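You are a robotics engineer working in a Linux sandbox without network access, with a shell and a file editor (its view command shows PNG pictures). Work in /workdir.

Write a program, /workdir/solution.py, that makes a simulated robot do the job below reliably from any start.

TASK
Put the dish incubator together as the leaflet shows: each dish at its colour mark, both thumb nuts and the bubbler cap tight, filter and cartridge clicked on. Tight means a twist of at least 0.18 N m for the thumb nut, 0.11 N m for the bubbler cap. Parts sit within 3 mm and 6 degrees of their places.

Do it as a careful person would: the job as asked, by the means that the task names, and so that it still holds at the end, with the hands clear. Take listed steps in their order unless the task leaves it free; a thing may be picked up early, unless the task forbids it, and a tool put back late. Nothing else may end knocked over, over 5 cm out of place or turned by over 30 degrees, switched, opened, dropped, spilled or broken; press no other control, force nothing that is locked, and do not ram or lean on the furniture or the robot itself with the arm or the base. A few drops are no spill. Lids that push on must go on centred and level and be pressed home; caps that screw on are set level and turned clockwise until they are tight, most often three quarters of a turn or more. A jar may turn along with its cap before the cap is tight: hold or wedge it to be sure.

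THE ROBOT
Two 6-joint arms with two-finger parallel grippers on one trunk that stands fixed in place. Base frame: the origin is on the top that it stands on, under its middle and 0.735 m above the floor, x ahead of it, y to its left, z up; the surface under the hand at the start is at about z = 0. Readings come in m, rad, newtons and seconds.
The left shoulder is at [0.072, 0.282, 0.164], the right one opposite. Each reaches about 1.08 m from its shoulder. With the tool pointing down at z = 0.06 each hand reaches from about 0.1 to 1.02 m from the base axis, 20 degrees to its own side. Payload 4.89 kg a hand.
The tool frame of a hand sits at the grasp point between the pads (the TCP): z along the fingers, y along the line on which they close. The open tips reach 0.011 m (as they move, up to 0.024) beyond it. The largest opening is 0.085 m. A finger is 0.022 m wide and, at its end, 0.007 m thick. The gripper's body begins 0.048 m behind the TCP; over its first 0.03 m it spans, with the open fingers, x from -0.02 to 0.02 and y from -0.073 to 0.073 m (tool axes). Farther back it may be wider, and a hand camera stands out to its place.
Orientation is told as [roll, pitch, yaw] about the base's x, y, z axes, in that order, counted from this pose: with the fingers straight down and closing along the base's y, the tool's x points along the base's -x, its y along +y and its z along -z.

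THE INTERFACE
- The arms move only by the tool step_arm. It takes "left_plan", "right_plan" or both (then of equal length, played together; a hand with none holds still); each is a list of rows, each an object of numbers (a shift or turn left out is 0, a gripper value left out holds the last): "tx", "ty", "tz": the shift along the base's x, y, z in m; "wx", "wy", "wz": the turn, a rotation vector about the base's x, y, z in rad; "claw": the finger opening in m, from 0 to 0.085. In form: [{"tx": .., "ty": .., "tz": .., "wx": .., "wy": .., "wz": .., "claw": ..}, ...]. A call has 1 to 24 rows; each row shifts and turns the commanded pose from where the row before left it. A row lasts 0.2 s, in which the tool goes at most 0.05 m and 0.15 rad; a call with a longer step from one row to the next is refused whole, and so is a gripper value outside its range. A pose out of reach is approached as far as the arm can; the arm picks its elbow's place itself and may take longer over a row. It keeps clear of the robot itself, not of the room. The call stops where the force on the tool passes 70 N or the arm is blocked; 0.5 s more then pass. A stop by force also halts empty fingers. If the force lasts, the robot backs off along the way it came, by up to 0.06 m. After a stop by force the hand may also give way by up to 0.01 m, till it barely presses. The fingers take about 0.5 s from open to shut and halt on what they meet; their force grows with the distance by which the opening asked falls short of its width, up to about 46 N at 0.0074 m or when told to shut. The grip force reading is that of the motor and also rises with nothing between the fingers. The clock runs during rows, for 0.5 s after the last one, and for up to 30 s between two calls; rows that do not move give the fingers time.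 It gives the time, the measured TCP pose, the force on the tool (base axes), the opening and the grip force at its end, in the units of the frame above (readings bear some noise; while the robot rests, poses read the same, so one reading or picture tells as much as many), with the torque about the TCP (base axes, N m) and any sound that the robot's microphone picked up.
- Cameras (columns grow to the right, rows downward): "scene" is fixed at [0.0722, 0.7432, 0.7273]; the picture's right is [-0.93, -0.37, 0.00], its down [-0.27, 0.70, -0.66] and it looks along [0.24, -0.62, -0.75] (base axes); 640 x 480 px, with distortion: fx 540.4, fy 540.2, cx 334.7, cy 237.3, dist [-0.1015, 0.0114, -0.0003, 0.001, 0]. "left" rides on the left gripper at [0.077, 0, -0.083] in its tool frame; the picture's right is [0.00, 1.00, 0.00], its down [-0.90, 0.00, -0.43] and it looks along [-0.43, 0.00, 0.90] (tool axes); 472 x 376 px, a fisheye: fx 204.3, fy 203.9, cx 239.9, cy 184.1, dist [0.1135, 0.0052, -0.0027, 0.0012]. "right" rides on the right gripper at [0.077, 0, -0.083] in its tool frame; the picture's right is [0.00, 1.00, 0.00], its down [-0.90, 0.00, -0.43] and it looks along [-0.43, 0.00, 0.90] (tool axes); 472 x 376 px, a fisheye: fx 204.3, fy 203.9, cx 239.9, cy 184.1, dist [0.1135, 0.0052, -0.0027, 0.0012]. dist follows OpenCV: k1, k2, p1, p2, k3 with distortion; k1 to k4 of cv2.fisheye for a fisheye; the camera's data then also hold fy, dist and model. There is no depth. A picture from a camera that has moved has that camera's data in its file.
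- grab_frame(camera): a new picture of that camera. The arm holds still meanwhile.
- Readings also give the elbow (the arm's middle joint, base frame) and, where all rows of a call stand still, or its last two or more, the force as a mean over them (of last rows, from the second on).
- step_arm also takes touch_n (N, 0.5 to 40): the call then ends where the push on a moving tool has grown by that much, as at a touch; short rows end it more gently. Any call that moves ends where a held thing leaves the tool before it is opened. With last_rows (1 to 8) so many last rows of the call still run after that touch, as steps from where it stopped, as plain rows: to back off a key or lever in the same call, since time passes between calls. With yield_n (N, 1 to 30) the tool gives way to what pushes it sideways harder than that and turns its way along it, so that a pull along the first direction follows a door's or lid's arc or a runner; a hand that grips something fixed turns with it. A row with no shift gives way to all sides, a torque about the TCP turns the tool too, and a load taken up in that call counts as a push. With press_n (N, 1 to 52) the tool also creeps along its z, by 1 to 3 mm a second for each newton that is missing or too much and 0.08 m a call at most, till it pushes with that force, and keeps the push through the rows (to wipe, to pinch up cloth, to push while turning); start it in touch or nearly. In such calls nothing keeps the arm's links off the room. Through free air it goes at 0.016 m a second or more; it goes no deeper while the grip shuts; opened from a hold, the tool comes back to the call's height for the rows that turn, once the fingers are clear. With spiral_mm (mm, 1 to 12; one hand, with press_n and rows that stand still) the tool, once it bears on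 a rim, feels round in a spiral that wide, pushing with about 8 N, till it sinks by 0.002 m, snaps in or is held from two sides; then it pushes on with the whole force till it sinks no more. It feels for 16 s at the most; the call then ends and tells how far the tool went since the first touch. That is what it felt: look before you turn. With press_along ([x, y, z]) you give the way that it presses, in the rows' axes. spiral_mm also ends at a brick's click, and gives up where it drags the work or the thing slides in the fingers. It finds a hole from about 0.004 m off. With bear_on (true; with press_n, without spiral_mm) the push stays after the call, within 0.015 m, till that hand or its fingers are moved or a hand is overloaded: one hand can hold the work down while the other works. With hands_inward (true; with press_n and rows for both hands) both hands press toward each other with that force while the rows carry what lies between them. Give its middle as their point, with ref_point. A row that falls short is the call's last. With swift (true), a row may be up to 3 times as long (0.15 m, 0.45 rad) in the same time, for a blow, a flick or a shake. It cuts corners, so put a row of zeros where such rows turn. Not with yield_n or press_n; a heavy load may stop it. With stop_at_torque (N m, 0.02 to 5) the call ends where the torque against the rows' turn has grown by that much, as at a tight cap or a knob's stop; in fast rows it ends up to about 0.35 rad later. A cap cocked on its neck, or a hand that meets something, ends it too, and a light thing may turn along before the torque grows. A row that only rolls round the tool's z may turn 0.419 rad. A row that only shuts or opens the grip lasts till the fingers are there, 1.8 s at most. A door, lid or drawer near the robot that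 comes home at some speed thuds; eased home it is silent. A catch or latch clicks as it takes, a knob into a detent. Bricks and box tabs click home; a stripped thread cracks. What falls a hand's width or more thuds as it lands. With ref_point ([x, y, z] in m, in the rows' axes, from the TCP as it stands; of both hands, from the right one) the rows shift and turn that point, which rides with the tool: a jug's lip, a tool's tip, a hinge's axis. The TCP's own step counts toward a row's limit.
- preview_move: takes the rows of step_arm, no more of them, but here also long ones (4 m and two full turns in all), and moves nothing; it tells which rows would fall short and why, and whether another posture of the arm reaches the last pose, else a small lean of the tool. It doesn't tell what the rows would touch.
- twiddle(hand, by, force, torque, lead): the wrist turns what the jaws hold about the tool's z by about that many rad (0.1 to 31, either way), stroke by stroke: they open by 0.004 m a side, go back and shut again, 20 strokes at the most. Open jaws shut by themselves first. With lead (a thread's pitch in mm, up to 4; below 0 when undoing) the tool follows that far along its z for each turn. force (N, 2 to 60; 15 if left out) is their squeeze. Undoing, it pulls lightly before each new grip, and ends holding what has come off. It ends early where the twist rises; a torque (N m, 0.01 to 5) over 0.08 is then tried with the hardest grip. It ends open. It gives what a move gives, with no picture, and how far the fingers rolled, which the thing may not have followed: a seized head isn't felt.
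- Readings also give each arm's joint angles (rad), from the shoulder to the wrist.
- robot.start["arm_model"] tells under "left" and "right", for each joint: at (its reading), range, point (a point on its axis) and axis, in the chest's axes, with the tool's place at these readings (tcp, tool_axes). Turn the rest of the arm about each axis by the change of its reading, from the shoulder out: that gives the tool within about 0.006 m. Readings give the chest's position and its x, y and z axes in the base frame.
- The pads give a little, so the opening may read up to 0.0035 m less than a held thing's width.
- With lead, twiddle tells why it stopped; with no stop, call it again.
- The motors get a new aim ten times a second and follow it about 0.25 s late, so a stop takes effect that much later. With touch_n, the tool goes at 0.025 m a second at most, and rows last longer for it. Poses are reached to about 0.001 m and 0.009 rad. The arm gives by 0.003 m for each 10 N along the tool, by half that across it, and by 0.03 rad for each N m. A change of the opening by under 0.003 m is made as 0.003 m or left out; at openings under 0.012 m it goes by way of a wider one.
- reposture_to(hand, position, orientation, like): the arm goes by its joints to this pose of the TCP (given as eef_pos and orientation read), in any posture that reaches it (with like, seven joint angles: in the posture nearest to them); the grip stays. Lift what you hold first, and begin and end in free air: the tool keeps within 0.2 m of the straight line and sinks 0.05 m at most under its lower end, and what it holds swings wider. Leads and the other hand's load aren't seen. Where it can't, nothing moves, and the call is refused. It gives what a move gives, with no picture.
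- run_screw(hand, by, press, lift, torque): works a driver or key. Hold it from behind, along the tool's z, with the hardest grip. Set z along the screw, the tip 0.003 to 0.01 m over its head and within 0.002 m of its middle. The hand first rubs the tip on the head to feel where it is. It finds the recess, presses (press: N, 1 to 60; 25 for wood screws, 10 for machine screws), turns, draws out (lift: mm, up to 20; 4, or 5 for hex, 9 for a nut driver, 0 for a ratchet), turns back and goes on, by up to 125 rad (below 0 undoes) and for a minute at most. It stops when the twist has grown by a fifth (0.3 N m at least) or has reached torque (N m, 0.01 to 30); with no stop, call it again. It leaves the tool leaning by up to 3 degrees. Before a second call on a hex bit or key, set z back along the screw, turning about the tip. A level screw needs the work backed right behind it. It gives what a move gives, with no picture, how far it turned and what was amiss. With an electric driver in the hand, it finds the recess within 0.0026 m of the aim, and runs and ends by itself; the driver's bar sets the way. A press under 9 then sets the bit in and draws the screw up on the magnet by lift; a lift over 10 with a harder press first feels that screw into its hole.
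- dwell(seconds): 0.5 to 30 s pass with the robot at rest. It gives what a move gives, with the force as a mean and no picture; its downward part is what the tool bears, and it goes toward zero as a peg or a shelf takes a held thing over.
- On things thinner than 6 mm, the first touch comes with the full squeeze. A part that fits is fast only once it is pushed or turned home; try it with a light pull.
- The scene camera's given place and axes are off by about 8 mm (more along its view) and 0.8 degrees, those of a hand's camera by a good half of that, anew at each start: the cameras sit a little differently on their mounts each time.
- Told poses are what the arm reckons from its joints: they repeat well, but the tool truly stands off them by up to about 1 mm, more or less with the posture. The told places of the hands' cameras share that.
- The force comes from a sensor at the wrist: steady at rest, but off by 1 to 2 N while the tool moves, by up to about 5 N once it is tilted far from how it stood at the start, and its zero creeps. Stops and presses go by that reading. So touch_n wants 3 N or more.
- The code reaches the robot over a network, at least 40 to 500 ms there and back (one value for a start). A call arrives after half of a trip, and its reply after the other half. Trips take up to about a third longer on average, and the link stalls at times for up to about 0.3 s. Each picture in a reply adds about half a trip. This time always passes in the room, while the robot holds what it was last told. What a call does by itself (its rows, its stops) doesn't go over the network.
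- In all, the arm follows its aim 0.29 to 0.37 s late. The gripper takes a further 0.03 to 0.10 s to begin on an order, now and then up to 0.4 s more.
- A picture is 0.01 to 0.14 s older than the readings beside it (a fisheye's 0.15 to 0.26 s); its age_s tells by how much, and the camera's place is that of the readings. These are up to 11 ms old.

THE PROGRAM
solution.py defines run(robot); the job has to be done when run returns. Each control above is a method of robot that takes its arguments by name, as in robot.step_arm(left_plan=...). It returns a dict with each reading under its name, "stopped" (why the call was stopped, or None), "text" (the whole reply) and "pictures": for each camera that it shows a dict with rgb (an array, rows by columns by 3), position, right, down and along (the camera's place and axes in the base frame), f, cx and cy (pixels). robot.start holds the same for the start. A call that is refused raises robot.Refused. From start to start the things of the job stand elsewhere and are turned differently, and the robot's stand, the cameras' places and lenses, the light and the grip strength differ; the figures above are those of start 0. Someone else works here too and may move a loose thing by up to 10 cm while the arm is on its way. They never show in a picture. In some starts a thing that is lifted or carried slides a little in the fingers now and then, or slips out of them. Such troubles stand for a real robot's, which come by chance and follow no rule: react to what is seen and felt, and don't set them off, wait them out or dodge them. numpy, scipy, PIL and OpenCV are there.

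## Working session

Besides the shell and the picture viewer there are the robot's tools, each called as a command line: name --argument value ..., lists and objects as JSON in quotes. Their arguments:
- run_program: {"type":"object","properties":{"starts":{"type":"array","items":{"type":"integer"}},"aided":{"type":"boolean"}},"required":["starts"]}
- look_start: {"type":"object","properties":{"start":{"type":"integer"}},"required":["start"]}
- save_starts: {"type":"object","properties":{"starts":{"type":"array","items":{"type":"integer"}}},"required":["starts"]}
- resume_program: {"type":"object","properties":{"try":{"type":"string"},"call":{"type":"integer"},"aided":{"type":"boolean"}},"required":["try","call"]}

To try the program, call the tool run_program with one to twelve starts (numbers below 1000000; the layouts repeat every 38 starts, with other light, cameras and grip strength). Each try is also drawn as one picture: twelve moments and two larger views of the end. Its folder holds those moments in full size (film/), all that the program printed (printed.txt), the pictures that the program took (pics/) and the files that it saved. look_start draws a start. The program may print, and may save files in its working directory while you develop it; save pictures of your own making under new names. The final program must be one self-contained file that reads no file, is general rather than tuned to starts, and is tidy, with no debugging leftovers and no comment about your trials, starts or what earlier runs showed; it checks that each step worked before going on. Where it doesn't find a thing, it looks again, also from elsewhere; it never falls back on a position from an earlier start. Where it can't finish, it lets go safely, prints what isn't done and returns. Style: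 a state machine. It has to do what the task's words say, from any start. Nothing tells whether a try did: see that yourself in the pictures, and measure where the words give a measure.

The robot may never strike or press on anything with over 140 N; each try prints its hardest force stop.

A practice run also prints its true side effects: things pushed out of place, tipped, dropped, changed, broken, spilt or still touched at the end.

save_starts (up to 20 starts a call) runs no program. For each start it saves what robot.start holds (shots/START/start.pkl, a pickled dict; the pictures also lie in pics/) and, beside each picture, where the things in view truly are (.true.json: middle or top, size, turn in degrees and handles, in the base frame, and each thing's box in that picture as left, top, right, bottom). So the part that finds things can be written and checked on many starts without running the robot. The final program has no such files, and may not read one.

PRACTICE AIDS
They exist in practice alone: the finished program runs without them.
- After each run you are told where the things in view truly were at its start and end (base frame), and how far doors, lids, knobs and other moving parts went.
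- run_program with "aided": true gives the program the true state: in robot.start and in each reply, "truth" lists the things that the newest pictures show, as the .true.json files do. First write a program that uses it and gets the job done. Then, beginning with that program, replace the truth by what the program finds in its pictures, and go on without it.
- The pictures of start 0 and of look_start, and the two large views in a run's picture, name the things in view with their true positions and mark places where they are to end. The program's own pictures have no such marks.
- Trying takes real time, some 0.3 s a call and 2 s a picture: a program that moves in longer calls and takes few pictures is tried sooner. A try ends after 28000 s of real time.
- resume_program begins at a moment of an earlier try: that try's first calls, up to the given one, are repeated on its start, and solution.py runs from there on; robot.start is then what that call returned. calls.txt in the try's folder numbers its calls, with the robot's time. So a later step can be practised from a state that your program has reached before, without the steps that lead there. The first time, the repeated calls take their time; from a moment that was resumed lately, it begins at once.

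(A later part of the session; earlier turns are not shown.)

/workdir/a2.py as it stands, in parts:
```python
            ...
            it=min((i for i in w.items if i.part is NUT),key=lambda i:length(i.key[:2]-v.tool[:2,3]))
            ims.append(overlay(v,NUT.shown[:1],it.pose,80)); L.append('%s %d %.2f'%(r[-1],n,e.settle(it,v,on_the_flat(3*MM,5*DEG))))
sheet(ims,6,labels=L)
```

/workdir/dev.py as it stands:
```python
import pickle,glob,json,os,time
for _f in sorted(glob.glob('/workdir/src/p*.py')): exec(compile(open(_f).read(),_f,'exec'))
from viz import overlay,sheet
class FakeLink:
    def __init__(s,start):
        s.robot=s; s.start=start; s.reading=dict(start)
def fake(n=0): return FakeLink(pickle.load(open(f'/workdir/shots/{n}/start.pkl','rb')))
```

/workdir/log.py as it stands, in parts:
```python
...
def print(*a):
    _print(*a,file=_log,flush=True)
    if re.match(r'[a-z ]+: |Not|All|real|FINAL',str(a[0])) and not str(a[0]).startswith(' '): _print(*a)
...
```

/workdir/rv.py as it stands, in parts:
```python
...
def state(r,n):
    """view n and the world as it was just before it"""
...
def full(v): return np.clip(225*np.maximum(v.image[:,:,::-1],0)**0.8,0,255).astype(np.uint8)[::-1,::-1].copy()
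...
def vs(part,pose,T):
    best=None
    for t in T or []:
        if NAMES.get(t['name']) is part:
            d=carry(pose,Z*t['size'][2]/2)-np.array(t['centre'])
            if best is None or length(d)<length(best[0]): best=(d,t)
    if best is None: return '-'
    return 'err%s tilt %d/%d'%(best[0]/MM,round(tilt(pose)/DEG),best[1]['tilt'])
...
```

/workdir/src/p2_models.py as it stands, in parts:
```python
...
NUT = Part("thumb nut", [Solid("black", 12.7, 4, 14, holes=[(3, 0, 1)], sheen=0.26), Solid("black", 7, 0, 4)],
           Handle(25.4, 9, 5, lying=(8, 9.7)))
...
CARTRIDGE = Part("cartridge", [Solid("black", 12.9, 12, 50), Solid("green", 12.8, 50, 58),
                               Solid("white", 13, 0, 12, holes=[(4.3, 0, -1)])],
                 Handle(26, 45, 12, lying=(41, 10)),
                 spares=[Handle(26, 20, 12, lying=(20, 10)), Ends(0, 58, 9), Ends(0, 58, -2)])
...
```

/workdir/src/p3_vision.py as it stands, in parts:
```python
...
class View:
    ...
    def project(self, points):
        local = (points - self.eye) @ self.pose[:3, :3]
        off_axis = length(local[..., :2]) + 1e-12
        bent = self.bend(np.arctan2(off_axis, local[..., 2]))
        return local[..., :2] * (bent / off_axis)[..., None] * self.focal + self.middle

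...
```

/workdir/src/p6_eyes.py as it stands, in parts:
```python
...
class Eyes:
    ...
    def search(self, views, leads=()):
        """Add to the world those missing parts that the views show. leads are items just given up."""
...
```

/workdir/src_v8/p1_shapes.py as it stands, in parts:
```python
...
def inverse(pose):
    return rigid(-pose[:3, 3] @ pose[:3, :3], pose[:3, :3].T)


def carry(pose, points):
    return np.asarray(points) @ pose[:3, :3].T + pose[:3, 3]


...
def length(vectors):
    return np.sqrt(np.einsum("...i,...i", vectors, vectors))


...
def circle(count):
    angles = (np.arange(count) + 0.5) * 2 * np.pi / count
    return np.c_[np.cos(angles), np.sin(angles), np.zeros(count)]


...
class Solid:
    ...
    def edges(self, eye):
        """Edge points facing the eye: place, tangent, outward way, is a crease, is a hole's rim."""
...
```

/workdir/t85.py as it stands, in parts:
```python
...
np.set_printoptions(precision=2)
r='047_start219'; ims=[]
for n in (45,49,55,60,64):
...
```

```bash
cd /workdir && cat rv.py log.py; cat src/p2_models.py
```

```text
from dev import *
exec(open('/workdir/truthworld.py').read())
np.set_printoptions(precision=1,suppress=True,linewidth=200)
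BYNAME={p.name:p for p in KIT}
def rd(r): return glob.glob('/workdir/runs/%s*'%r)[0] if not r.startswith('/') else r
def getview(r,n):
    x=pickle.load(open(rd(r)+'/v%03d.pkl'%n,'rb')); pic=dict(x['pic']); pic['rgb']=cv2.imdecode(pic['rgb'],1)
    c=Camera(); c.error=x['error']; c.white=x['white']; v=View(pic,c,x['tool'],x['opening'],x['body']); v.x=x; v.n=n; v.truth=x['truth']; v.label=x['label']
    return v
def state(r,n):
    """view n and the world as it was just before it"""
    v=getview(r,n); x=v.x; L=fake(0); w=World([Arm(L,'left'),Arm(L,'right')]); w.base,w.bench,w.leaflet_shift=x['base'],x['bench'],x['shift']
    for a in w.arms: L.reading[a.side+'_eef_pos']=a.rest[:3,3]
    e=Eyes(w); e.marks=x['marks']
    for name,pose,seated,dist,vn in x['items']:
        it=Item(BYNAME[name],pose); it.seated=seated; it.distance=dist
        if vn is not None and dist<NEAR: it.view=getview(r,vn)
        w.items.append(it)
    return v,w,e
def full(v): return np.clip(225*np.maximum(v.image[:,:,::-1],0)**0.8,0,255).astype(np.uint8)[::-1,::-1].copy()
def show(r,ns,cols=3,items=True,out='/workdir/view/a.png'):
    ims=[]
    for n in ns:
        v=getview(r,n); im=cv2.resize(full(v)[::-1,::-1].copy(),None,fx=1.3,fy=1.3,interpolation=cv2.INTER_CUBIC)
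        try: its=getview(r,n+1).x['items']
        except Exception: its=v.x['items']
        for name,pose,seated,dist,vn in its if items else []:
            eye=carry(inverse(pose),v.eye)
            for s in BYNAME[name].shown:
                for p in v.project(carry(pose,s.edges(eye)[::2,:3])):
                    if np.abs(p).max()<2000: cv2.circle(im,tuple(int(c) for c in (p+.5)*1.3),0,(255,0,255),-1)
        im=im[::-1,::-1].copy(); cv2.putText(im,'%d %s %s'%(n,v.label,v.x['part']),(5,20),0,.6,(0,0,255),2); ims.append(im)
    while len(ims)%cols: ims.append(ims[0]*0)
    cv2.imwrite(out,np.vstack([np.hstack(ims[i:i+cols]) for i in range(0,len(ims),cols)]))
def vs(part,pose,T):
    best=None
    for t in T or []:
        if NAMES.get(t['name']) is part:
            d=carry(pose,Z*t['size'][2]/2)-np.array(t['centre'])
            if best is None or length(d)<length(best[0]): best=(d,t)
    if best is None: return '-'
    return 'err%s tilt %d/%d'%(best[0]/MM,round(tilt(pose)/DEG),best[1]['tilt'])
if __name__=='__main__':
    import sys; show(sys.argv[1],[int(a) for a in sys.argv[2:]],cols=min(3,len(sys.argv)-2),items=not os.environ.get('RAW'))


# ======== dev logging only
import pickle, time, re
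np.set_printoptions(precision=1, suppress=True, linewidth=200)
NAMES={'dish plate':PLATE,'chamber cover':COVER,'thumb nut':NUT,'humidifier bottle':BOTTLE,'bubbler cap':CAP,'gas filter':FILTER,'carbon cartridge':CARTRIDGE,**{c+' culture dish':DISHES[c] for c in COLOURS}}
_print=print; _log=open('log.txt','w')
def print(*a):
    _print(*a,file=_log,flush=True)
    if re.match(r'[a-z ]+: |Not|All|real|FINAL',str(a[0])) and not str(a[0]).startswith(' '): _print(*a)
class D: seen=[]; n=0; truth=None; job=None; calls=0; state=''; saved=0; t0=time.time()
MOST_TROUBLES=7
def save_state(j):
    w=j.world; its=w.items
    pickle.dump(dict(calls=D.calls,n=D.n,base=w.base,bench=w.bench,shift=w.leaflet_shift,marks=j.eyes.marks,arm=j.arm.side,
        cams=[(a.camera.error,a.camera.white) for a in j.arms],model=j.link.robot.start['arm_model'],
        items=[(i.part.name,i.pose,i.seated) for i in its],steps=[(its.index(s.item) if s.item else None,s.done,s.turns) for s in j.steps]),open('s%03d.pkl'%D.calls,'wb'))
def vs_truth(part,pose):
    best=None
    for t in D.truth or []:
        if NAMES.get(t['name']) is part:
            d=carry(pose,Z*t['size'][2]/2)-np.array(t['centre'])
            if best is None or length(d)<length(best[0]): best=(d,t)
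    if best is None: return '-'
    d,t=best
    yaw=wrap(heading(pose)-t['yaw']*DEG,np.pi/2)/DEG if part.sides and t['tilt']<45 else 0
    return 'err%s tilt %d/%d yaw %.0f'%(d/MM,round(tilt(pose)/DEG),t['tilt'],yaw)
def base_vs_truth(w):
    for t in D.truth or []:
        if 'base' in t['name']: return 'base%s'%((carry(w.base,(0,-.002,0))-t['centre'])[:2]/MM)
    return ''
_call=Link.call
def call(self,control,**a):
    r=_call(self,control,**a); D.calls+=1
    if control=='grab_frame':
        D.truth=r.get('truth'); D.seen=D.seen+(D.truth or [])
    elif control=='preview_move':
        if 'fall short' in r['text']:
            t=re.sub(r'\s+',' ',r['text']); t=t[t.find('fall short'):][:330]
            if t!=getattr(D,'pv',''): print('     preview',len([*a.values()][0]),t)
            D.pv=t
    else:
        extra=[re.sub('; the commanded pose.*','',l)[:150] for l in r['text'].split('\n') if not l.startswith(('left','right','chest','t:','truth','hardest','stops so','strokes','head pan'))]
        extra=[l for l in extra if 'changed by as much' not in l]
        if extra: print('     .',control,extra,'z %.1f'%(D.job.arm.pose[2,3]/MM))
    return r
Link.call=call
_fol=Arm.follow
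def follow(self,way):
    try: return _fol(self,way)
    except Trouble:
        print('     follow miss',(self.pose-way[-1])[:3,3]/MM,'at',self.pose[:3,3]/MM,yaw_and_lean(self.pose)[0]/DEG,self.link.reading['text'][:900].replace('\n',' ; ')); raise
Arm.follow=follow
_low=Arm.lower
def lower(self,goal):
    try: return _low(self,goal)
    except Trouble:
        print('     lower stop',(self.pose-goal)[:3,3]/MM,self.read('contact_force'),self.read('ft_torque')*100); raise
Arm.lower=lower
_pic=Arm.picture
def picture(self,other):
    v=_pic(self,other); j=D.job; w=j.world; v.n=D.n
    pic=dict(v.picture); pic['rgb']=cv2.imencode('.png',pic['rgb'])[1]
    parts=[*dict.fromkeys(KIT)]
    pickle.dump(dict(pic=pic,truth=D.truth,tool=v.tool,opening=self.opening,side=self.side,label=D.state,body=v.body,error=self.camera.error,white=self.camera.white,
        base=w.base,bench=w.bench,shift=w.leaflet_shift,marks=j.eyes.marks,items=[(i.part.name,i.pose,i.seated,i.distance,getattr(i.view,'n',None)) for i in w.items],
        part=j.step and j.step.part.name,hold=j.grasp and j.grasp.hold),open('v%03d.pkl'%D.n,'wb')); D.n+=1
    return v
Arm.picture=picture
def logged(name):
    f=getattr(Job,name)
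    def g(self):
        D.job=self; D.state=name; t=time.process_time(); n=D.n
        if name=='choose' and D.calls!=D.saved: D.saved=D.calls; save_state(self)
        try: return f(self)
        finally:
            s,gr,x=self.step,self.grasp,''
            if name=='survey': x='missing %s %s cam %s'%([p.name for p in self.world.missing()],self.eyes.marks,[(a.camera.error[:3]/MM) for a in self.arms])
            if name=='plan' and gr: x='%s lean %.0f/%.0f gap %.1f/%.1f aside %s'%(gr.arm.side,*(length(yaw_and_lean(p.tool)[1])/DEG for p in (gr.pick,gr.place)),gr.pick.gap/MM,gr.place.gap/MM,gr.aside)
            if name=='approach': x=vs_truth(s.part,gr.item.pose)
            if name=='grip': x='w %.1f'%(gr.arm.opening/MM)
            if name=='deliver': x='hold %s %s'%(vs_truth(s.part,gr.arm.pose@gr.hold),base_vs_truth(self.world))
            if name!='choose': print('%-8s %-11s c%d v%d t%.0f r%.0f cpu%.1f'%(name,s and s.part.name,D.calls,n,self.link.reading['t'],time.time()-D.t0,time.process_time()-t),x)
    setattr(Job,name,g)
for _n in 'survey choose seek inspect plan review approach grip deliver seat put_aside check straighten screw click recover give_up finish'.split(): logged(_n)
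_st=Eyes.settle
def settle(self,item,view,sigma,*a):
    p=item.pose; q,m=self.judge(item.part,p,[view],self.screens(item),sigma); r=_st(self,item,view,sigma,*a)
    print('     settle %s m %.2f d%s a%.1f'%(item.part.name,m,(q-p)[:3,3]/MM,item.part.apart(q,p)[1]/DEG),vs_truth(item.part,q),base_vs_truth(self.world)); return r
Eyes.settle=settle
_feel=Arm.feel
def feel(self,goal,force=4,step=1.2*MM):
    r=_feel(self,goal,force,step)
    if D.state=='seat' and force==4: print('     feel',r,(self.pose-D.job.grasp.place.tool)[:3,3]/MM,'F',self.read('contact_force'))
    return r
Arm.feel=feel
_run=run
def run(robot):
    t=time.time(); _run(robot); print('real %.0f s, calls %d, pictures %d'%(time.time()-t,D.calls,D.n))
def verdict():
    j=D.job; T={}
    if D.truth is None or not j.steps: return
    for t in D.seen+j.link.call('grab_frame',camera='scene')['truth']: T[t['name'],tuple(np.round(np.array(t['centre'])/.03))]=t
    T=list(T.values())
    b=[t for t in D.seen if 'base' in t['name']][-1:]
    if not b: return
    R=turn(Z*heading(j.world.base)); p=np.array(b[0]['centre'])+R@(0,.002,0); p[2]=.048; j.world.base=rigid(p,R); out=[]
    for s in j.steps:
        D.truth=T; r=vs_truth(s.part,s.nominal(j.world)); print('     final',s.part.name,r)


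UPTURNED = 120 * DEG


class Thing:
    """Solids that belong together, in a frame at the middle of their underside."""

    def __init__(self, solids):
        self.solids = solids
        self.middle = np.mean([solid.centre for solid in solids], axis=0)
        self.bound = max(length(np.abs(solid.centre - self.middle) + solid.half) for solid in solids)

    def distance(self, points):
        return np.min([solid.distance(points) for solid in self.solids], axis=0)


class Handle:
    """Where a part is taken, given in mm.

    width: its size between the fingers. height: where they take it when it stands, and bite: how
    far their tips go past that. lying: height and bite for when it lies, if it can.
    along: how far from its middle they take it.
    """

    def __init__(self, width, height, bite, lying=(), along=0, fragile=False):
        self.width, self.height, self.bite, self.along = width * MM, height * MM, bite * MM, along * MM
        self.lying = [size * MM for size in lying]
        self.shut = self.width - 4 * MM if fragile else 0.0

    def hold(self, lean=0.0, tipped=0.0, slide=0.0):
        """The part's pose in the frame of a tool that takes it across its x, leaning off its axis.

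        Slanted pads take a standing part near their lower corners.
        """
        if self.lying and 0 < tipped < 160 * DEG:
            height, bite = self.lying
            slant, side = abs(tipped - abs(lean)), 0
        else:
            height, bite = self.height, self.bite
            slant, side = abs(wrap(lean, np.pi)), np.clip(14 * np.sin(wrap(lean, np.pi)), -7, 7) * MM
        depth = np.clip((bite - (PAD_HALF_WIDTH - abs(side)) * np.sin(slant)) / np.cos(slant), 0, 14 * MM)
        axes = turn(lean * X) @ np.array([Y, X, -Z]).T
        return inverse(rigid((0, self.along, height + slide) + axes @ (side, 0, depth - tip_reach(self.width)), axes))

    def variants(self, tipped):
        """The leans and slides at which a part that is tipped by this angle may be lifted."""
        if tipped:
            return itertools.product(tipped + np.arange(-45, 46, 15) * DEG, np.array([0, 5, -2.5, -5]) * MM)
        return itertools.product(np.arange(0, 61, 15) * DEG, (0, 2 * MM))


class Ends(Handle):
    """Two faces across the axis of a lying part, as a handle. The bite counts from that axis."""

    def __init__(self, bottom, top, bite):
        super().__init__(top - bottom, (bottom + top) / 2, bite)

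    def hold(self, lean=0.0, tipped=0.0, slide=0.0):
        way = np.copysign(1, lean)
        axes = np.array([-way * X, way * Z, Y]).T
        return inverse(rigid(self.height * Z + (self.bite - tip_reach(self.width)) * Y, axes))

    def variants(self, tipped):
        return [(90 * DEG, 0)]


class Part(Thing):
    """A loose part of the kit. Its first solid is the one that is looked for in pictures.

    sides: how many turns about its axis look alike (0: round). heart: the paint at its middle.
    spares: further handles, by which it can be moved aside. falls: further tilts, in degrees, at
    which it may come to rest after a fall. flank: what more it shows on its side. underside: what
    it shows upside down.
    """

    def __init__(self, name, solids, handle, sides=0, unseen=(), heart=None, spares=(), falls=(), flank=(),
                 underside=()):
        super().__init__([*solids, *unseen])
        self.name, self.shown, self.handle, self.spares, self.sides = name, solids, handle, spares, sides
        self.heart, self.can_lie = heart or solids[0].paint, bool(handle.lying)
        self.falls, self.flank, self.underside = falls, [*solids, *flank], underside or solids
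        self.skins = {solid: solid.skin(max(4 * MM, solid.half.max() / 6))
                      for solid in [*self.solids, *flank, *underside]}
        self.skin = np.vstack([self.skins[solid][0] for solid in self.solids])

    def looks(self, pose):
        """The solids by which the part is known at this pose."""
        return self.underside if tilt(pose) > UPTURNED else self.flank if tilt(pose) > 60 * DEG else self.shown

    def likest(self, pose, model):
        """Of the poses in which the part looks as it does at pose, the nearest to model."""
        between = inverse(pose) @ model
        twist = np.arctan2(between[1, 0] - between[0, 1], between[0, 0] + between[1, 1])
        if self.sides:
            twist -= wrap(twist, 2 * np.pi / self.sides)
        return pose @ rigid(rotation=turn(twist * Z))

    def apart(self, first, second):
        """The distance and the angle between two poses of the part."""
        first, key = self.likest(first, second), self.shown[0].centre
        return length(carry(first, key) - carry(second, key)), length(rotvec(first[:3, :3] @ second[:3, :3].T))


COLOURS = ("red", "green", "blue", "yellow")
PLATE = Part("dish plate", [Solid("yellow", (28, 52), 0, 13, holes=[(18.6, 26, 1), (18.6, -26, 1)], sheen=0.72)],
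             Handle(56, 7, 4.5), sides=2, spares=[Handle(56, 7, 4.5, along=along) for along in (22, 42)])
DISHES = {colour: Part(colour + " dish", [Solid(colour, 18, 7, 14, holes=[(11, 0, 1)])],
                       Handle(37, 10.5, 4, fragile=True), unseen=[Solid("glass", 17.5, 0, 7)], heart="glass",
                       falls=(90, 180), flank=[Solid("pink", 15.6, 0.7, 6, sheen=0.7)],
                       underside=[Solid("pink", 15.6, 0.5, 3, sheen=0.7)])
          for colour in COLOURS}
COVER = Part("cover", [Solid("blue", (5.2, 25.2), 38, 57.6, sheen=0.5)],
             Handle(12, 49, 6.5), sides=2, unseen=[Solid("glass", (62, 81), 0, 38)])
NUT = Part("thumb nut", [Solid("black", 12.7, 4, 14, holes=[(3, 0, 1)], sheen=0.26), Solid("black", 7, 0, 4)],
           Handle(25.4, 9, 5, lying=(8, 9.7)))
BOTTLE = Part("bottle", [Solid("white", 12, 54, 68, holes=[(8, 0, 1)]), Solid("glass", (17.1, 17.1), 0, 53.5),
                         Solid("water", (15.2, 15.2), 2.5, 34.5)],
              Handle(34, 42, 10, lying=(38, 14)), sides=4, spares=[Handle(34, 18, 10, lying=(18, 14)), Ends(0, 68, 11)])
CAP = Part("bubbler cap", [Solid("blue", 17, 35, 53), Solid("white", 4, 53, 63), Solid("white", 2.8, 0, 35)],
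           Handle(34, 44, 7, lying=(44, 14)), falls=(145,),
           spares=[Handle(5.6, 19, 8, lying=(19, 8)), Ends(0, 63, 11), Ends(35, 53, -6)],
           underside=[Solid("blue", 17, 35, 53, holes=[(13, 0, -1)]), Solid("white", 2.8, 0, 35)])
FILTER = Part("gas filter", [Solid("yellow", 15, 12, 20), Solid("white", 3, 20, 32)],
              Handle(30, 16, 6, lying=(16, 9)), unseen=[Solid("white", 7, 0, 12)], falls=(54, 130),
              underside=[Solid("yellow", 15, 12, 20), Solid("white", 6.5, 0, 12)])
CARTRIDGE = Part("cartridge", [Solid("black", 12.9, 12, 50), Solid("green", 12.8, 50, 58),
                               Solid("white", 13, 0, 12, holes=[(4.3, 0, -1)])],
                 Handle(26, 45, 12, lying=(41, 10)),
                 spares=[Handle(26, 20, 12, lying=(20, 10)), Ends(0, 58, 9), Ends(0, 58, -2)])
KIT = [PLATE, PLATE, *DISHES.values(), COVER, NUT, NUT, BOTTLE, CAP, FILTER, CARTRIDGE]

# The incubator's frame lies on its top face: x toward the leaflet, y to the left. Sizes in mm.
BOARD_TOP, BASE_TOP = 8 * MM, 48 * MM
TUBE_PLAY = 3 * MM  # under the tube of a cap that hangs in the holder
PLATE_PLACES = [(0, 93), (0, 7)]
MARK_PLACES = [(69, 93), (69, 7), (-69, 93), (-69, 7)]
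STUD_PLACES = [(44, 50), (-44, 50)]
SOCKET_PLACE, NIPPLE_PLACE, HOLDER_PLACE = (30, -92), (-40, -100), (132, -322)
WELL_OFFSET, WELL_FLOOR = 26, 9
MAT = Solid("mat", (63.9, 82.9), -0.02, 0, (0, 50))
RING = Solid("white", 13.6, -0.02, 0, NIPPLE_PLACE)
BOARD = Solid("board", (155, 380), -48, -40, (72, -2))
HOUSING = Solid("white", (76, 140), -40, -0.1, (0, -2))
HOLDER = Solid("white", 16, -40, -2, HOLDER_PLACE, holes=[(4, 0, 1)])
SOCKET = Solid("white", (22.5, 22.5), 0, 18, SOCKET_PLACE)
STUDS = [Solid("white", 3, 0, 54, place) for place in STUD_PLACES]
PINS = [Solid("white", 4, -40, -31, place) for place in [(100, -257), (33, -324), (-33, -324)]]
TABLE = Solid("white", (2000, 2000), -148, -48)
BENCH = Thing([TABLE, BOARD])
WALLS = Thing([Solid("white", (50, 2000), -50, 1500, (516, 0)), Solid("white", (2000, 50), -50, 1500, (0, -732))])
NIPPLE = Solid("white", 4, 0, 10, NIPPLE_PLACE)
BRACKETS = [Solid("white", (7, 7), 0, 6, (x, middle + y)) for _, middle in PLATE_PLACES
            for x, y in itertools.product((-49, 49), (-25, 25))]
BASE = Thing([HOUSING, SOCKET, NIPPLE, *STUDS, *BRACKETS])
FIXTURES = [Thing([HOLDER]), Thing(PINS)]
LEAFLET = Thing([Solid("white", (30, 212), 0, 300, (30, 0))])
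LEAFLET_POSE = rigid((245 * MM, 0, -BASE_TOP), turn(27 * DEG * Y))
MAST = Thing([Solid("black", 50, 0, 60), Solid("black", 36, 60, 85), Solid("black", (72, 28), 82, 108, (-30, 0)),
              Solid("black", 22, 108, 900, (-6, 0))])


# ---------------------------------------------------------------- the hand

WIDE_OPEN = 0.085
DOWN = np.diag([-1.0, 1.0, -1.0])
LENS = np.array([0.077, 0, -0.083])
PAD_HALF_WIDTH = 11 * MM
WRIST_SOLIDS = [Solid("hand", 39, -145, -85), Solid("hand", (19, 18), -113, -76, (82, 0)),
                Solid("hand", (20, 8), -122, -96, (52, 0)), Solid("hand", (15, 20), -114, -76, (-44, 0))]


def tip_reach(opening):
    """How far the finger tips stand beyond the TCP."""
    return np.sqrt(0.0575 ** 2 - (opening / 2 - 0.0056) ** 2) - 0.033


def finger_solids(opening):
    half, tip = opening / 2 / MM, tip_reach(opening) / MM
    solids = [Solid("hand", (20, max(63, half + 31)), -100, min(-48, tip - 62))]
    for side in (-1, 1):
        solids += [Solid("hand", (11.5, 4), tip - 40, tip, (0, side * (half + 4))),
                   Solid("hand", (8, 3), tip - 40, tip - 6, (0, side * (half + 10.5))),
                   Solid("hand", (14, 9), tip - 48, tip - 36, (0, side * (half + 9))),
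                   Solid("hand", (19, 16), tip - 64, tip - 45, (0, side * (half + 15)))]
    return solids


@functools.lru_cache(maxsize=None)
def hand_points(opening):
    """Points on the hand's surface, in the tool's frame."""
    solids = finger_solids(opening) + WRIST_SOLIDS
    points = [solid.skin(np.clip(solid.half.min(), 6 * MM, 12 * MM))[0] for solid in solids]
    corners = np.array(list(itertools.product((-1, 1), repeat=3)))
    return np.vstack(points + [solid.centre + corners * solid.half for solid in solids if not solid.round])


def attitude(yaw, lean=np.zeros(3)):
    """The tool pointing down, turned by yaw and then leaned by a level rotation vector."""
    return turn(lean) @ turn(yaw * Z) @ DOWN


def yaw_and_lean(tool):
    lean = shortest_turn(-Z, tool[:3, 2])
    return heading(turn(-lean) @ tool[:3, :3] @ DOWN), lean
```

```bash
cd /workdir && export OMP_NUM_THREADS=1 && cat > t87.py <<'E'
from rv import *
import sys
from multiprocessing import Pool
C=[('046_start184',27),('046_start184',34),('046_start196',25),('047_start219',16),('047_start219',30),('047_start219',51),('047_start219',65)]
def one(a):
    r,n=a; v,w,e=state(r,n); parts=[NUT,CARTRIDGE]
    w.items=[i for i in w.items if i.seated or i.part not in parts]; old=list(w.items); m=w.missing; w.missing=lambda:[p for p in m() if p in parts]
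    L=[]; idf=e.identify
    def ident(part,g,vv,s):
        x=idf(part,g,vv,s); L.append((part,x)); return x
    e.identify=ident
    e.search([v]); out=[]; crops=[]
    for i in w.items:
        if i in old: continue
        mer=[x[1] for p,x in L if x[0] is i.pose][0]
        s=vs(i.part,i.pose,v.truth); out.append('%s %d %s m %.2f d %.2f %s'%(r,n,i.part.name,mer,i.distance,s))
        if i.part is NUT and min(length(i.key-t['centre']) for t in v.truth if t['name']=='thumb nut')>.02:
            im=cv2.resize(full(v)[::-1,::-1].copy(),None,fx=4,fy=4,interpolation=cv2.INTER_CUBIC)
            eye=carry(inverse(i.pose),v.eye)
            for s in NUT.shown:
                for p in v.project(carry(i.pose,s.edges(eye)[::2,:3])): cv2.circle(im,tuple(int(c) for c in (p+.5)*4),0,(255,0,255),-1)
            c=(v.project(i.key)*4).astype(int); im=cv2.copyMakeBorder(im,160,160,160,160,0); cr=im[c[1]:c[1]+320,c[0]:c[0]+320][::-1,::-1].copy()
            cv2.putText(cr,'%s %d %.2f'%(r[-3:],n,mer),(5,20),0,.6,(0,0,255),2); crops.append(cr)
    return out,crops
R=Pool(2).map(one,C,1); cr=sum([r[1] for r in R],[])
for r in R: print('\n'.join(r[0]))
while len(cr)%5: cr.append(cr[0]*0)
cv2.imwrite('view/a.png',np.vstack([np.hstack(cr[i:i+5]) for i in range(0,len(cr),5)]))
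E
python3 t87.py
```

```text
046_start184 27 thumb nut m 0.85 d 0.19 err[ 0.2  0.  -0. ] tilt 0/0
046_start184 27 thumb nut m 0.42 d 0.18 err[-48.5  66.2   5.5] tilt 90/0
046_start184 34 thumb nut m 0.83 d 0.19 err[ 0.2 -0.2 -0. ] tilt 0/0
046_start184 34 thumb nut m 0.53 d 0.26 err[89.4 16.  -0. ] tilt 0/0
046_start196 25 thumb nut m 0.63 d 0.21 err[-26.2 371.4  45.4] tilt 90/0
046_start196 25 cartridge m 0.54 d 0.35 err[-1.1  0.2 -0.2] tilt 90/90
046_start196 25 thumb nut m 0.50 d 0.22 err[ 67.2 377.3  39.9] tilt 0/0
047_start219 16 thumb nut m 0.68 d 0.18 err[ 73.5 306.7  44.4] tilt 90/10
047_start219 16 cartridge m 0.62 d 0.31 err[ 0.5 -0.7 -0.2] tilt 90/90
047_start219 16 thumb nut m 0.48 d 0.38 err[94.  52.3  5.5] tilt 90/0
047_start219 30 thumb nut m 0.74 d 0.20 err[-37.4 368.   45.4] tilt 78/10
047_start219 30 cartridge m 0.52 d 0.34 err[ 0.8  0.4 -0.2] tilt 90/90
047_start219 30 thumb nut m 0.39 d 0.21 err[ 37.6 376.9  44.4] tilt 90/10
047_start219 51 thumb nut m 0.56 d 0.29 err[ 0.1 -0.3 -0. ] tilt 0/0
047_start219 51 cartridge m 0.54 d 0.40 err[-0.1  0.9 -0.2] tilt 90/90
047_start219 51 thumb nut m 0.43 d 0.30 err[85.6 34.4  5.5] tilt 90/0
047_start219 65 thumb nut m 0.46 d 0.19 err[-0.2 -0.1 -0. ] tilt 0/0
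047_start219 65 thumb nut m 0.45 d 0.25 err[ 59.9 100.2  -0. ] tilt 0/0
```

View /workdir/view/a.png

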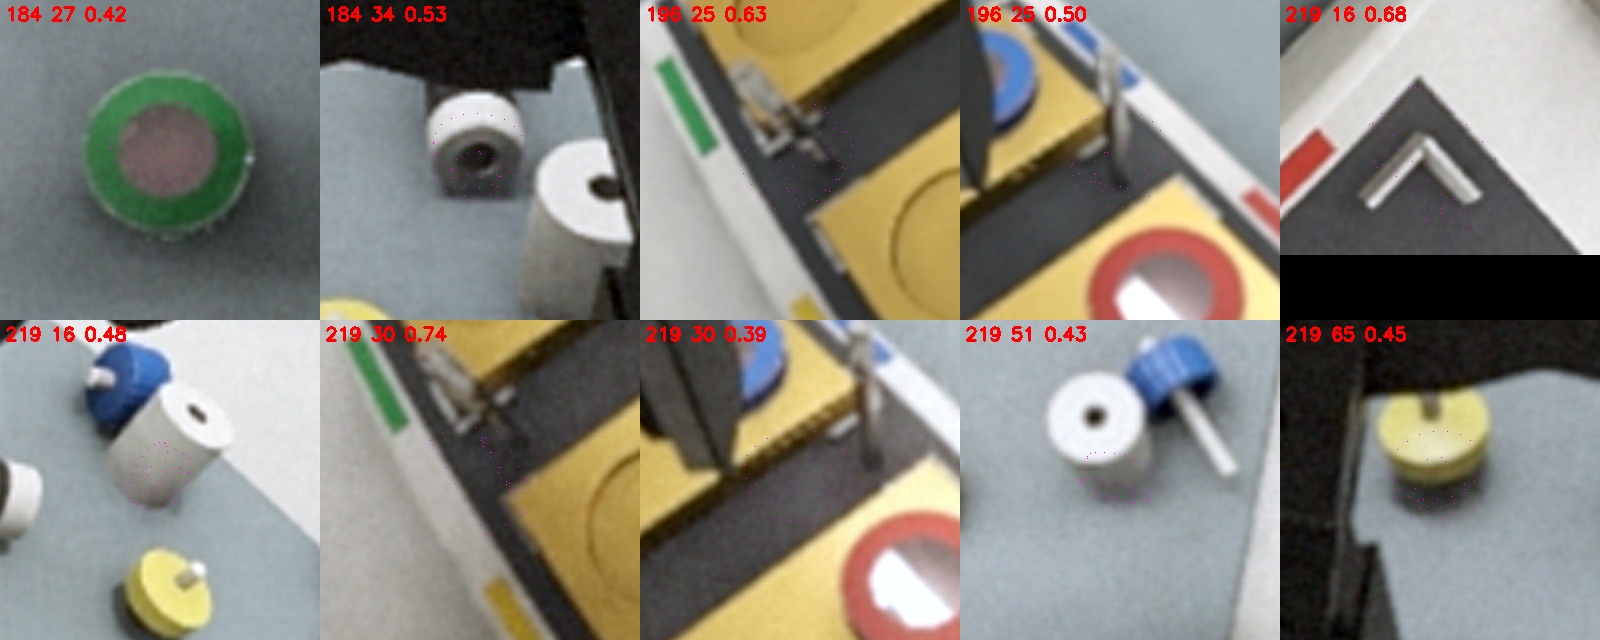

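```bash
cd /workdir && export OMP_NUM_THREADS=1 && cat ed.py && cat src/p1_shapes.py && cat src/p4_arms.py
```

```text
def sub(f,a,b,n=1):
    f='/workdir/'+f if '/' in f or f.endswith('.py') else __import__('glob').glob('/workdir/src/%s*'%f)[0]
    s=open(f).read(); assert s.count(a)>=1,(f,a); open(f,'w').write(s.replace(a,b,n))
def between(f,a,b,new):
    f=__import__('glob').glob('/workdir/src/%s*'%f)[0] if not f.endswith('.py') else '/workdir/'+f
    s=open(f).read(); i=s.index(a); j=s.index(b,i) if b else len(s); open(f,'w').write(s[:i]+new+s[j:])
"""Put the dish incubator together, in the leaflet's order.

Every part is a small model of boxes and cylinders. The same models are fitted to the
hand cameras' pictures and are used to plan grasps and paths that touch nothing else.
Poses are 4 x 4 matrices in the robot's base frame; lengths are in metres.
"""
import collections
import contextlib
import copy
import functools
import itertools
from dataclasses import dataclass

import cv2
import numpy as np
from scipy.optimize import linprog
from scipy.spatial.transform import Rotation

MM = 0.001
DEG = np.pi / 180
X, Y, Z = np.eye(3)


# ---------------------------------------------------------------- poses

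def turn(vector):
    return Rotation.from_rotvec(vector).as_matrix()


def rotvec(matrix):
    return Rotation.from_matrix(matrix).as_rotvec()


def rigid(position=(0, 0, 0), rotation=np.eye(3)):
    pose = np.eye(4)
    pose[:3, :3], pose[:3, 3] = rotation, position
    return pose


def inverse(pose):
    return rigid(-pose[:3, 3] @ pose[:3, :3], pose[:3, :3].T)


def carry(pose, points):
    return np.asarray(points) @ pose[:3, :3].T + pose[:3, 3]


def shifted(pose, shift):
    return rigid(pose[:3, 3] + shift, pose[:3, :3])


def midway(first, second):
    return rigid((first + second)[:3, 3] / 2, second[:3, :3])


def length(vectors):
    return np.sqrt(np.einsum("...i,...i", vectors, vectors))


def unit(vectors):
    return vectors / (length(vectors)[..., None] + 1e-12)


def wrap(angle, period=2 * np.pi):
    return (angle + period / 2) % period - period / 2


def angle_between(a, b):
    return np.arccos(np.clip(a @ b, -1, 1))


def shortest_turn(a, b):
    """The rotation vector that takes unit vector a to unit vector b."""
    return unit(np.cross(a, b)) * angle_between(a, b)


def level_across(axis):
    """A rotation whose z is this axis and whose x is level."""
    across = unit(np.cross(Z, axis))
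    return np.array([across, np.cross(axis, across), axis]).T


def heading(pose):
    return np.arctan2(pose[1, 0], pose[0, 0])


def tilt(pose):
    return angle_between(pose[:3, 2], Z)


def circle(count):
    angles = (np.arange(count) + 0.5) * 2 * np.pi / count
    return np.c_[np.cos(angles), np.sin(angles), np.zeros(count)]


def spread(half, spacing):
    """Evenly spaced points inside -half..half."""
    count = max(1, round(2 * half / spacing))
    return ((np.arange(count) + 0.5) / count * 2 - 1) * half


# ---------------------------------------------------------------- shapes

class Solid:
    """An upright cylinder (size: its radius) or box (size: two half widths), given in mm.

    holes lists round openings in its end faces as (radius, y, +1 top or -1 bottom).
    sheen is how much lighter it may look where it mirrors a lamp.
    """

    def __init__(self, paint, size, low, high, at=(0, 0), holes=(), sheen=0.0):
        self.paint, self.sheen = paint, sheen
        self.round = np.isscalar(size)
        self.half = np.array([*np.broadcast_to(size, 2), (high - low) / 2]) * MM
        self.centre = np.array([*at, (low + high) / 2]) * MM
        self.holes = [(radius * MM, y * MM, side) for radius, y, side in holes]
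        self.rims = None

    def moved(self, centre):
        twin = copy.copy(self)
        twin.centre = centre
        return twin

    def distance(self, points):
        offset = np.abs(points - self.centre)
        if self.round:
            gaps = np.stack([length(offset[..., :2]) - self.half[0], offset[..., 2] - self.half[2]], -1)
        else:
            gaps = offset - self.half
        return length(np.maximum(gaps, 0)) + np.minimum(gaps.max(-1), 0)

    def hides(self, points, eye):
        """Which points have this solid between them and the eye."""
        start, ray = eye - self.centre, points - eye + 1e-9
        near, far = (-self.half - start) / ray, (self.half - start) / ray
        enter, leave = np.minimum(near, far).max(1), np.maximum(near, far).min(1)
        if self.round:
            a, b, c = (ray[:, :2] ** 2).sum(1), ray[:, :2] @ start[:2], start[:2] @ start[:2] - self.half[0] ** 2
            root = np.sqrt(np.maximum(b * b - a * c, 0))
            enter, leave = np.maximum(enter, (-b - root) / a), np.minimum(leave, (-b + root) / a)
        return np.maximum(enter, 0) < np.minimum(leave, 1)

    def skin(self, spacing):
        """Points on the surface, and their normals."""
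        points, normals = [], []
        for axis, side in itertools.product([2] if self.round else range(3), (-1, 1)):
            ranges = [[side * h] if i == axis else spread(h, spacing) for i, h in enumerate(self.half)]
            face = np.array(list(itertools.product(*ranges)))
            if self.round:
                face = face[length(face[:, :2]) < self.half[0]]
            for radius, y, hole_side in self.holes:
                if axis == 2 and side == hole_side:
                    face = face[length(face[:, :2] - (0, y)) > radius]
            points.append(face)
            normals.append(np.tile(side * np.eye(3)[axis], (len(face), 1)))
        if self.round:
            radial = circle(max(8, round(2 * np.pi * self.half[0] / spacing)))
            for height in spread(self.half[2], spacing):
                points.append(radial * self.half[0] + height * Z)
                normals.append(radial)
        return np.vstack(points) + self.centre, np.vstack(normals)

    def sharp_edges(self):
        """Rows of (point, normal of one face, normal of the other, is a hole's rim)."""
        rows = []
        spacing = np.clip(self.half.max() / 7, 2 * MM, 4 * MM)

        def ring(radius, y, side, hole):
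            for radial in circle(max(8, round(2 * np.pi * radius / spacing))):
                point = radial * radius + (0, y, side * self.half[2])
                rows.append([*point, *side * Z, *(-radial if hole else radial), hole])

        for radius, y, side in self.holes:
            ring(radius, y, side, True)
        if self.round:
            for side in (-1, 1):
                ring(self.half[0], 0, side, False)
        else:
            for (i, j, k), a, b in itertools.product([(2, 0, 1), (2, 1, 0), (0, 1, 2)], (-1, 1), (-1, 1)):
                first, second = a * np.eye(3)[i], b * np.eye(3)[j]
                for along in spread(self.half[k] * 0.85, spacing):
                    rows.append([*(first + second) * self.half + along * np.eye(3)[k], *first, *second, False])
        return np.array(rows)

    def edges(self, eye):
        """Edge points facing the eye: place, tangent, outward way, is a crease, is a hole's rim."""
        if self.rims is None:
            self.rims = self.sharp_edges()
        points, first, second, hole = self.rims[:, :3], self.rims[:, 3:6], self.rims[:, 6:9], self.rims[:, 9] > 0
        eye = eye - self.centre
        sees_first, sees_second = ((eye - points) * first).sum(1) > 0, ((eye - points) * second).sum(1) > 0
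        seen = sees_first | (sees_second & ~hole)
        crease = sees_first & sees_second & ~hole
        outward = np.where((hole | crease)[:, None], second, first + second)
        rows = np.c_[points, np.cross(first, second), outward, crease, hole][seen]
        if self.round and length(eye[:2]) > 1.5 * self.half[0]:
            for side in (-1, 1):
                radial = turn(side * np.arccos(self.half[0] / length(eye[:2])) * Z) @ unit(eye * (1, 1, 0))
                line = [[*radial * self.half[0] + height * Z, *Z, *radial, False, False]
                        for height in spread(self.half[2], 2 * MM)]
                rows = np.vstack([rows, line])
        rows[:, :3] += self.centre
        return rows


# ---------------------------------------------------------------- the arms

MOST_ROWS = 24
HOVER = 0.06


class Trouble(Exception):
    """A step did not go as it should; it may be tried again."""


def beads(start, end, radius, count):
    """A link as a row of spheres: x, y, z and radius."""
    return np.c_[np.linspace(start, end, count), np.full(count, radius)]


def gap_between(first, second):
    return (length(first[:, None, :3] - second[None, :, :3]) - first[:, 3:] - second[:, 3]).min()


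def line(start, goal, step=0.045):
    """Poses one row apart on the straight way from start to goal, without start."""
    shift, swing = goal[:3, 3] - start[:3, 3], rotvec(goal[:3, :3] @ start[:3, :3].T)
    count = int(max(length(shift) / step, length(swing) / 0.14)) + 1
    return [rigid(start[:3, 3] + share * shift, turn(share * swing) @ start[:3, :3])
            for share in np.arange(1, count + 1) / count]


def rows_through(poses):
    steps = [np.r_[after[:3, 3] - before[:3, 3], rotvec(after[:3, :3] @ before[:3, :3].T)]
             for before, after in zip(poses, poses[1:])]
    return [dict(zip(("tx", "ty", "tz", "wx", "wy", "wz"), step.tolist())) for step in steps]


class Link:
    """The robot and its latest readings."""

    def __init__(self, robot):
        self.robot, self.reading, self.sounds = robot, dict(robot.start), ""

    def call(self, control, **arguments):
        try:
            reply = getattr(self.robot, control)(**arguments)
        except self.robot.Refused as refusal:
            raise Trouble(f"{control} was refused: {refusal}") from refusal
        self.reading.update(reply)
        self.sounds += str(reply.get("heard", ""))
        return reply


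class Arm:
    """One arm: its geometry, its readings and its moves."""

    UPPER, FORE, SIDESTEP, WRIST, HAND = 0.425, 0.392, 0.134, 0.1, 0.242
    ROLL_LIMIT, ELBOW_ROOM, GIVE = 2.85, 0.31, 0.3 * MM

    def __init__(self, link, side):
        self.link, self.side = link, side
        self.mirror = -1 if side == "left" else 1
        self.shoulder = np.add(link.robot.start["arm_model"][side]["point"][0], link.reading["chest position"])
        self.camera = Camera()
        self.rest = rigid(self.shoulder + (0.27, 0.2 * self.mirror, 0.456), DOWN)

    @property
    def pose(self):
        rotation = Rotation.from_euler("xyz", self.read("orientation")).as_matrix()
        return rigid(self.read("eef_pos"), rotation @ DOWN)

    @property
    def opening(self):
        return float(self.read("grip_width"))

    def read(self, name):
        return np.array(self.link.reading[f"{self.side}_{name}"])

    def pan(self, tool):
        """The direction of the arm's plane."""
        wrist = tool[:3, 3] - self.HAND * tool[:3, 2] - self.shoulder
        offset = np.arcsin(min(1, self.SIDESTEP / length(wrist[:2])))
        return np.arctan2(wrist[1], wrist[0]) - self.mirror * offset

    def links(self, tool):
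        """Spheres that cover the arm's inner and outer links, and the room left to its limits."""
        pan, along = self.pan(tool), tool[:3, 2]
        out = np.array([np.cos(pan), np.sin(pan), 0])
        across = np.cross(Z, out)
        inward = self.mirror * across
        wrist = tool[:3, 3] - self.HAND * along
        offset = np.cross(along, across)
        knuckle = wrist - self.WRIST * unit(offset)
        span = np.array([(knuckle - self.shoulder) @ out, knuckle[2] - self.shoulder[2]])
        reach = length(span)
        cosine = (self.UPPER ** 2 + reach ** 2 - self.FORE ** 2) / (2 * self.UPPER * reach)
        rise = np.arctan2(span[1], span[0]) + np.arccos(np.clip(cosine, -1, 1))
        elbow = self.shoulder + self.UPPER * (np.cos(rise) * out + np.sin(rise) * Z)
        step = self.SIDESTEP * inward
        inner = np.vstack([beads(self.shoulder * (1, 1, 0), self.shoulder, 0.065, 4),
                           beads(self.shoulder, self.shoulder + 1.1 * step, 0.06, 4),
                           beads(self.shoulder + step, elbow + step, 0.052, 11)])
        outer = np.vstack([beads(elbow + step, elbow, 0.065, 3), beads(elbow, knuckle - step, 0.048, 10),
                           beads(knuckle - step, knuckle - step / 2, 0.066, 2), beads(knuckle, wrist, 0.052, 3),
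                           beads(wrist - 0.015 * along, wrist + 0.12 * along, 0.044, 4)])
        roll = angle_between(tool[:3, 0], -unit(offset))
        room = min(reach - 0.157, 0.8 - reach, span[0] - 0.02, length(offset) - 0.4, (self.ROLL_LIMIT - roll) / 4,
                   (0.75 - unit(offset)[2]) / 4)
        return inner, outer, room

    def sweep(self, start, goal, elbow_room=ELBOW_ROOM):
        """A way across that stays clear of the arm's own foot and keeps the wrist's roll in range."""
        def angles(tool):
            yaw, lean = yaw_and_lean(tool)
            return np.r_[self.pan(tool) + wrap(yaw - self.pan(tool)), lean]

        def pushed_out(position):
            offset = (position - self.shoulder) * (1, 1, 0)
            return position + unit(offset) * max(0, elbow_room - length(offset))

        first, last = angles(start), angles(goal)
        here, there = pushed_out(start[:3, 3]), pushed_out(goal[:3, 3])
        count = int(max(length(there - here) / 0.04, length(last - first) / 0.13)) + 1
        corners = [start]
        for share in np.arange(count + 1) / count:
            between = first + share * (last - first)
            corners.append(rigid(pushed_out(here + share * (there - here)), attitude(between[0], between[1:])))
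        corners.append(goal)
        return [pose for before, after in zip(corners, corners[1:]) if not np.allclose(before, after)
                for pose in line(before, after)]

    def reaches(self, way):
        """Ask the robot whether it can follow this way."""
        poses = [self.pose, *way]
        picks = np.unique(np.linspace(0, len(way), MOST_ROWS + 1).round().astype(int))
        reply = self.link.call("preview_move", **{self.side + "_plan": rows_through([poses[i] for i in picks])})
        return "fall short" not in reply["text"]

    def step(self, rows, **options):
        """Play rows. Returns why they were stopped, if they were."""
        for first in range(0, len(rows), MOST_ROWS):
            plan = {self.side + "_plan": rows[first:first + MOST_ROWS]}
            stopped = self.link.call("step_arm", **plan, **options)["stopped"]
            if stopped:
                return stopped
        return None

    def follow(self, way):
        """Go through free air, and make sure that the way's end was reached."""
        goal = way[-1]
        for _ in range(3):
            stopped = self.step(rows_through([self.pose, *way]) + [{}])
            miss = length(self.pose[:3, 3] - goal[:3, 3])
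            if stopped or miss > 20 * MM:
                break
            if miss < 1.5 * MM:
                return
            way = line(self.pose, goal)
        if stopped or miss > 4 * MM:
            raise Trouble(f"the {self.side} hand did not get where it was sent: {stopped or 'out of reach'}")

    def move(self, goal, step=0.045):
        self.follow(line(self.pose, goal, step))

    def shift_to(self, position):
        self.move(rigid(position, self.pose[:3, :3]))

    def feel(self, goal, force=4, step=1.2 * MM):
        """Creep toward goal. Returns whether something was touched on the way."""
        return self.step(rows_through([self.pose, *line(self.pose, goal, step)]), touch_n=force) is not None

    def lower(self, goal):
        """Come down between things, and stop at any touch."""
        if self.feel(goal, 6, 4 * MM):
            raise Trouble(f"the {self.side} hand met something on its way down")
        if length((self.pose - goal)[:3, 3]) > 2.5 * MM:
            raise Trouble(f"the {self.side} hand did not get all the way down")

    def rise(self, height=HOVER):
        self.move(shifted(self.pose, height * Z), 0.025)

    def press(self, force, rows, **options):
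        self.step([{}] * rows, press_n=force, press_along=[0, 0, -1], **options)

    def ease_off(self):
        """Take away the push that a press leaves behind."""
        push = self.read("contact_force")[2]
        if push > 6:
            self.feel(shifted(self.pose, push * self.GIVE * Z), step=0.5 * MM)

    def set_fingers(self, opening):
        if abs(opening - self.opening) > 1.5 * MM:
            self.step([{"claw": float(np.clip(opening, 0, WIDE_OPEN))}, {}, {}])

    def holds(self, handle, within=2.5 * MM):
        return abs(self.opening - handle.width) < within

    def picture(self, other):
        picture = self.link.call("grab_frame", camera=self.side)["pictures"][self.side]
        body = np.vstack([self.links(self.pose)[0], *other.links(other.pose)[:2]])
        return View(picture, self.camera, self.pose, self.opening, body)
```

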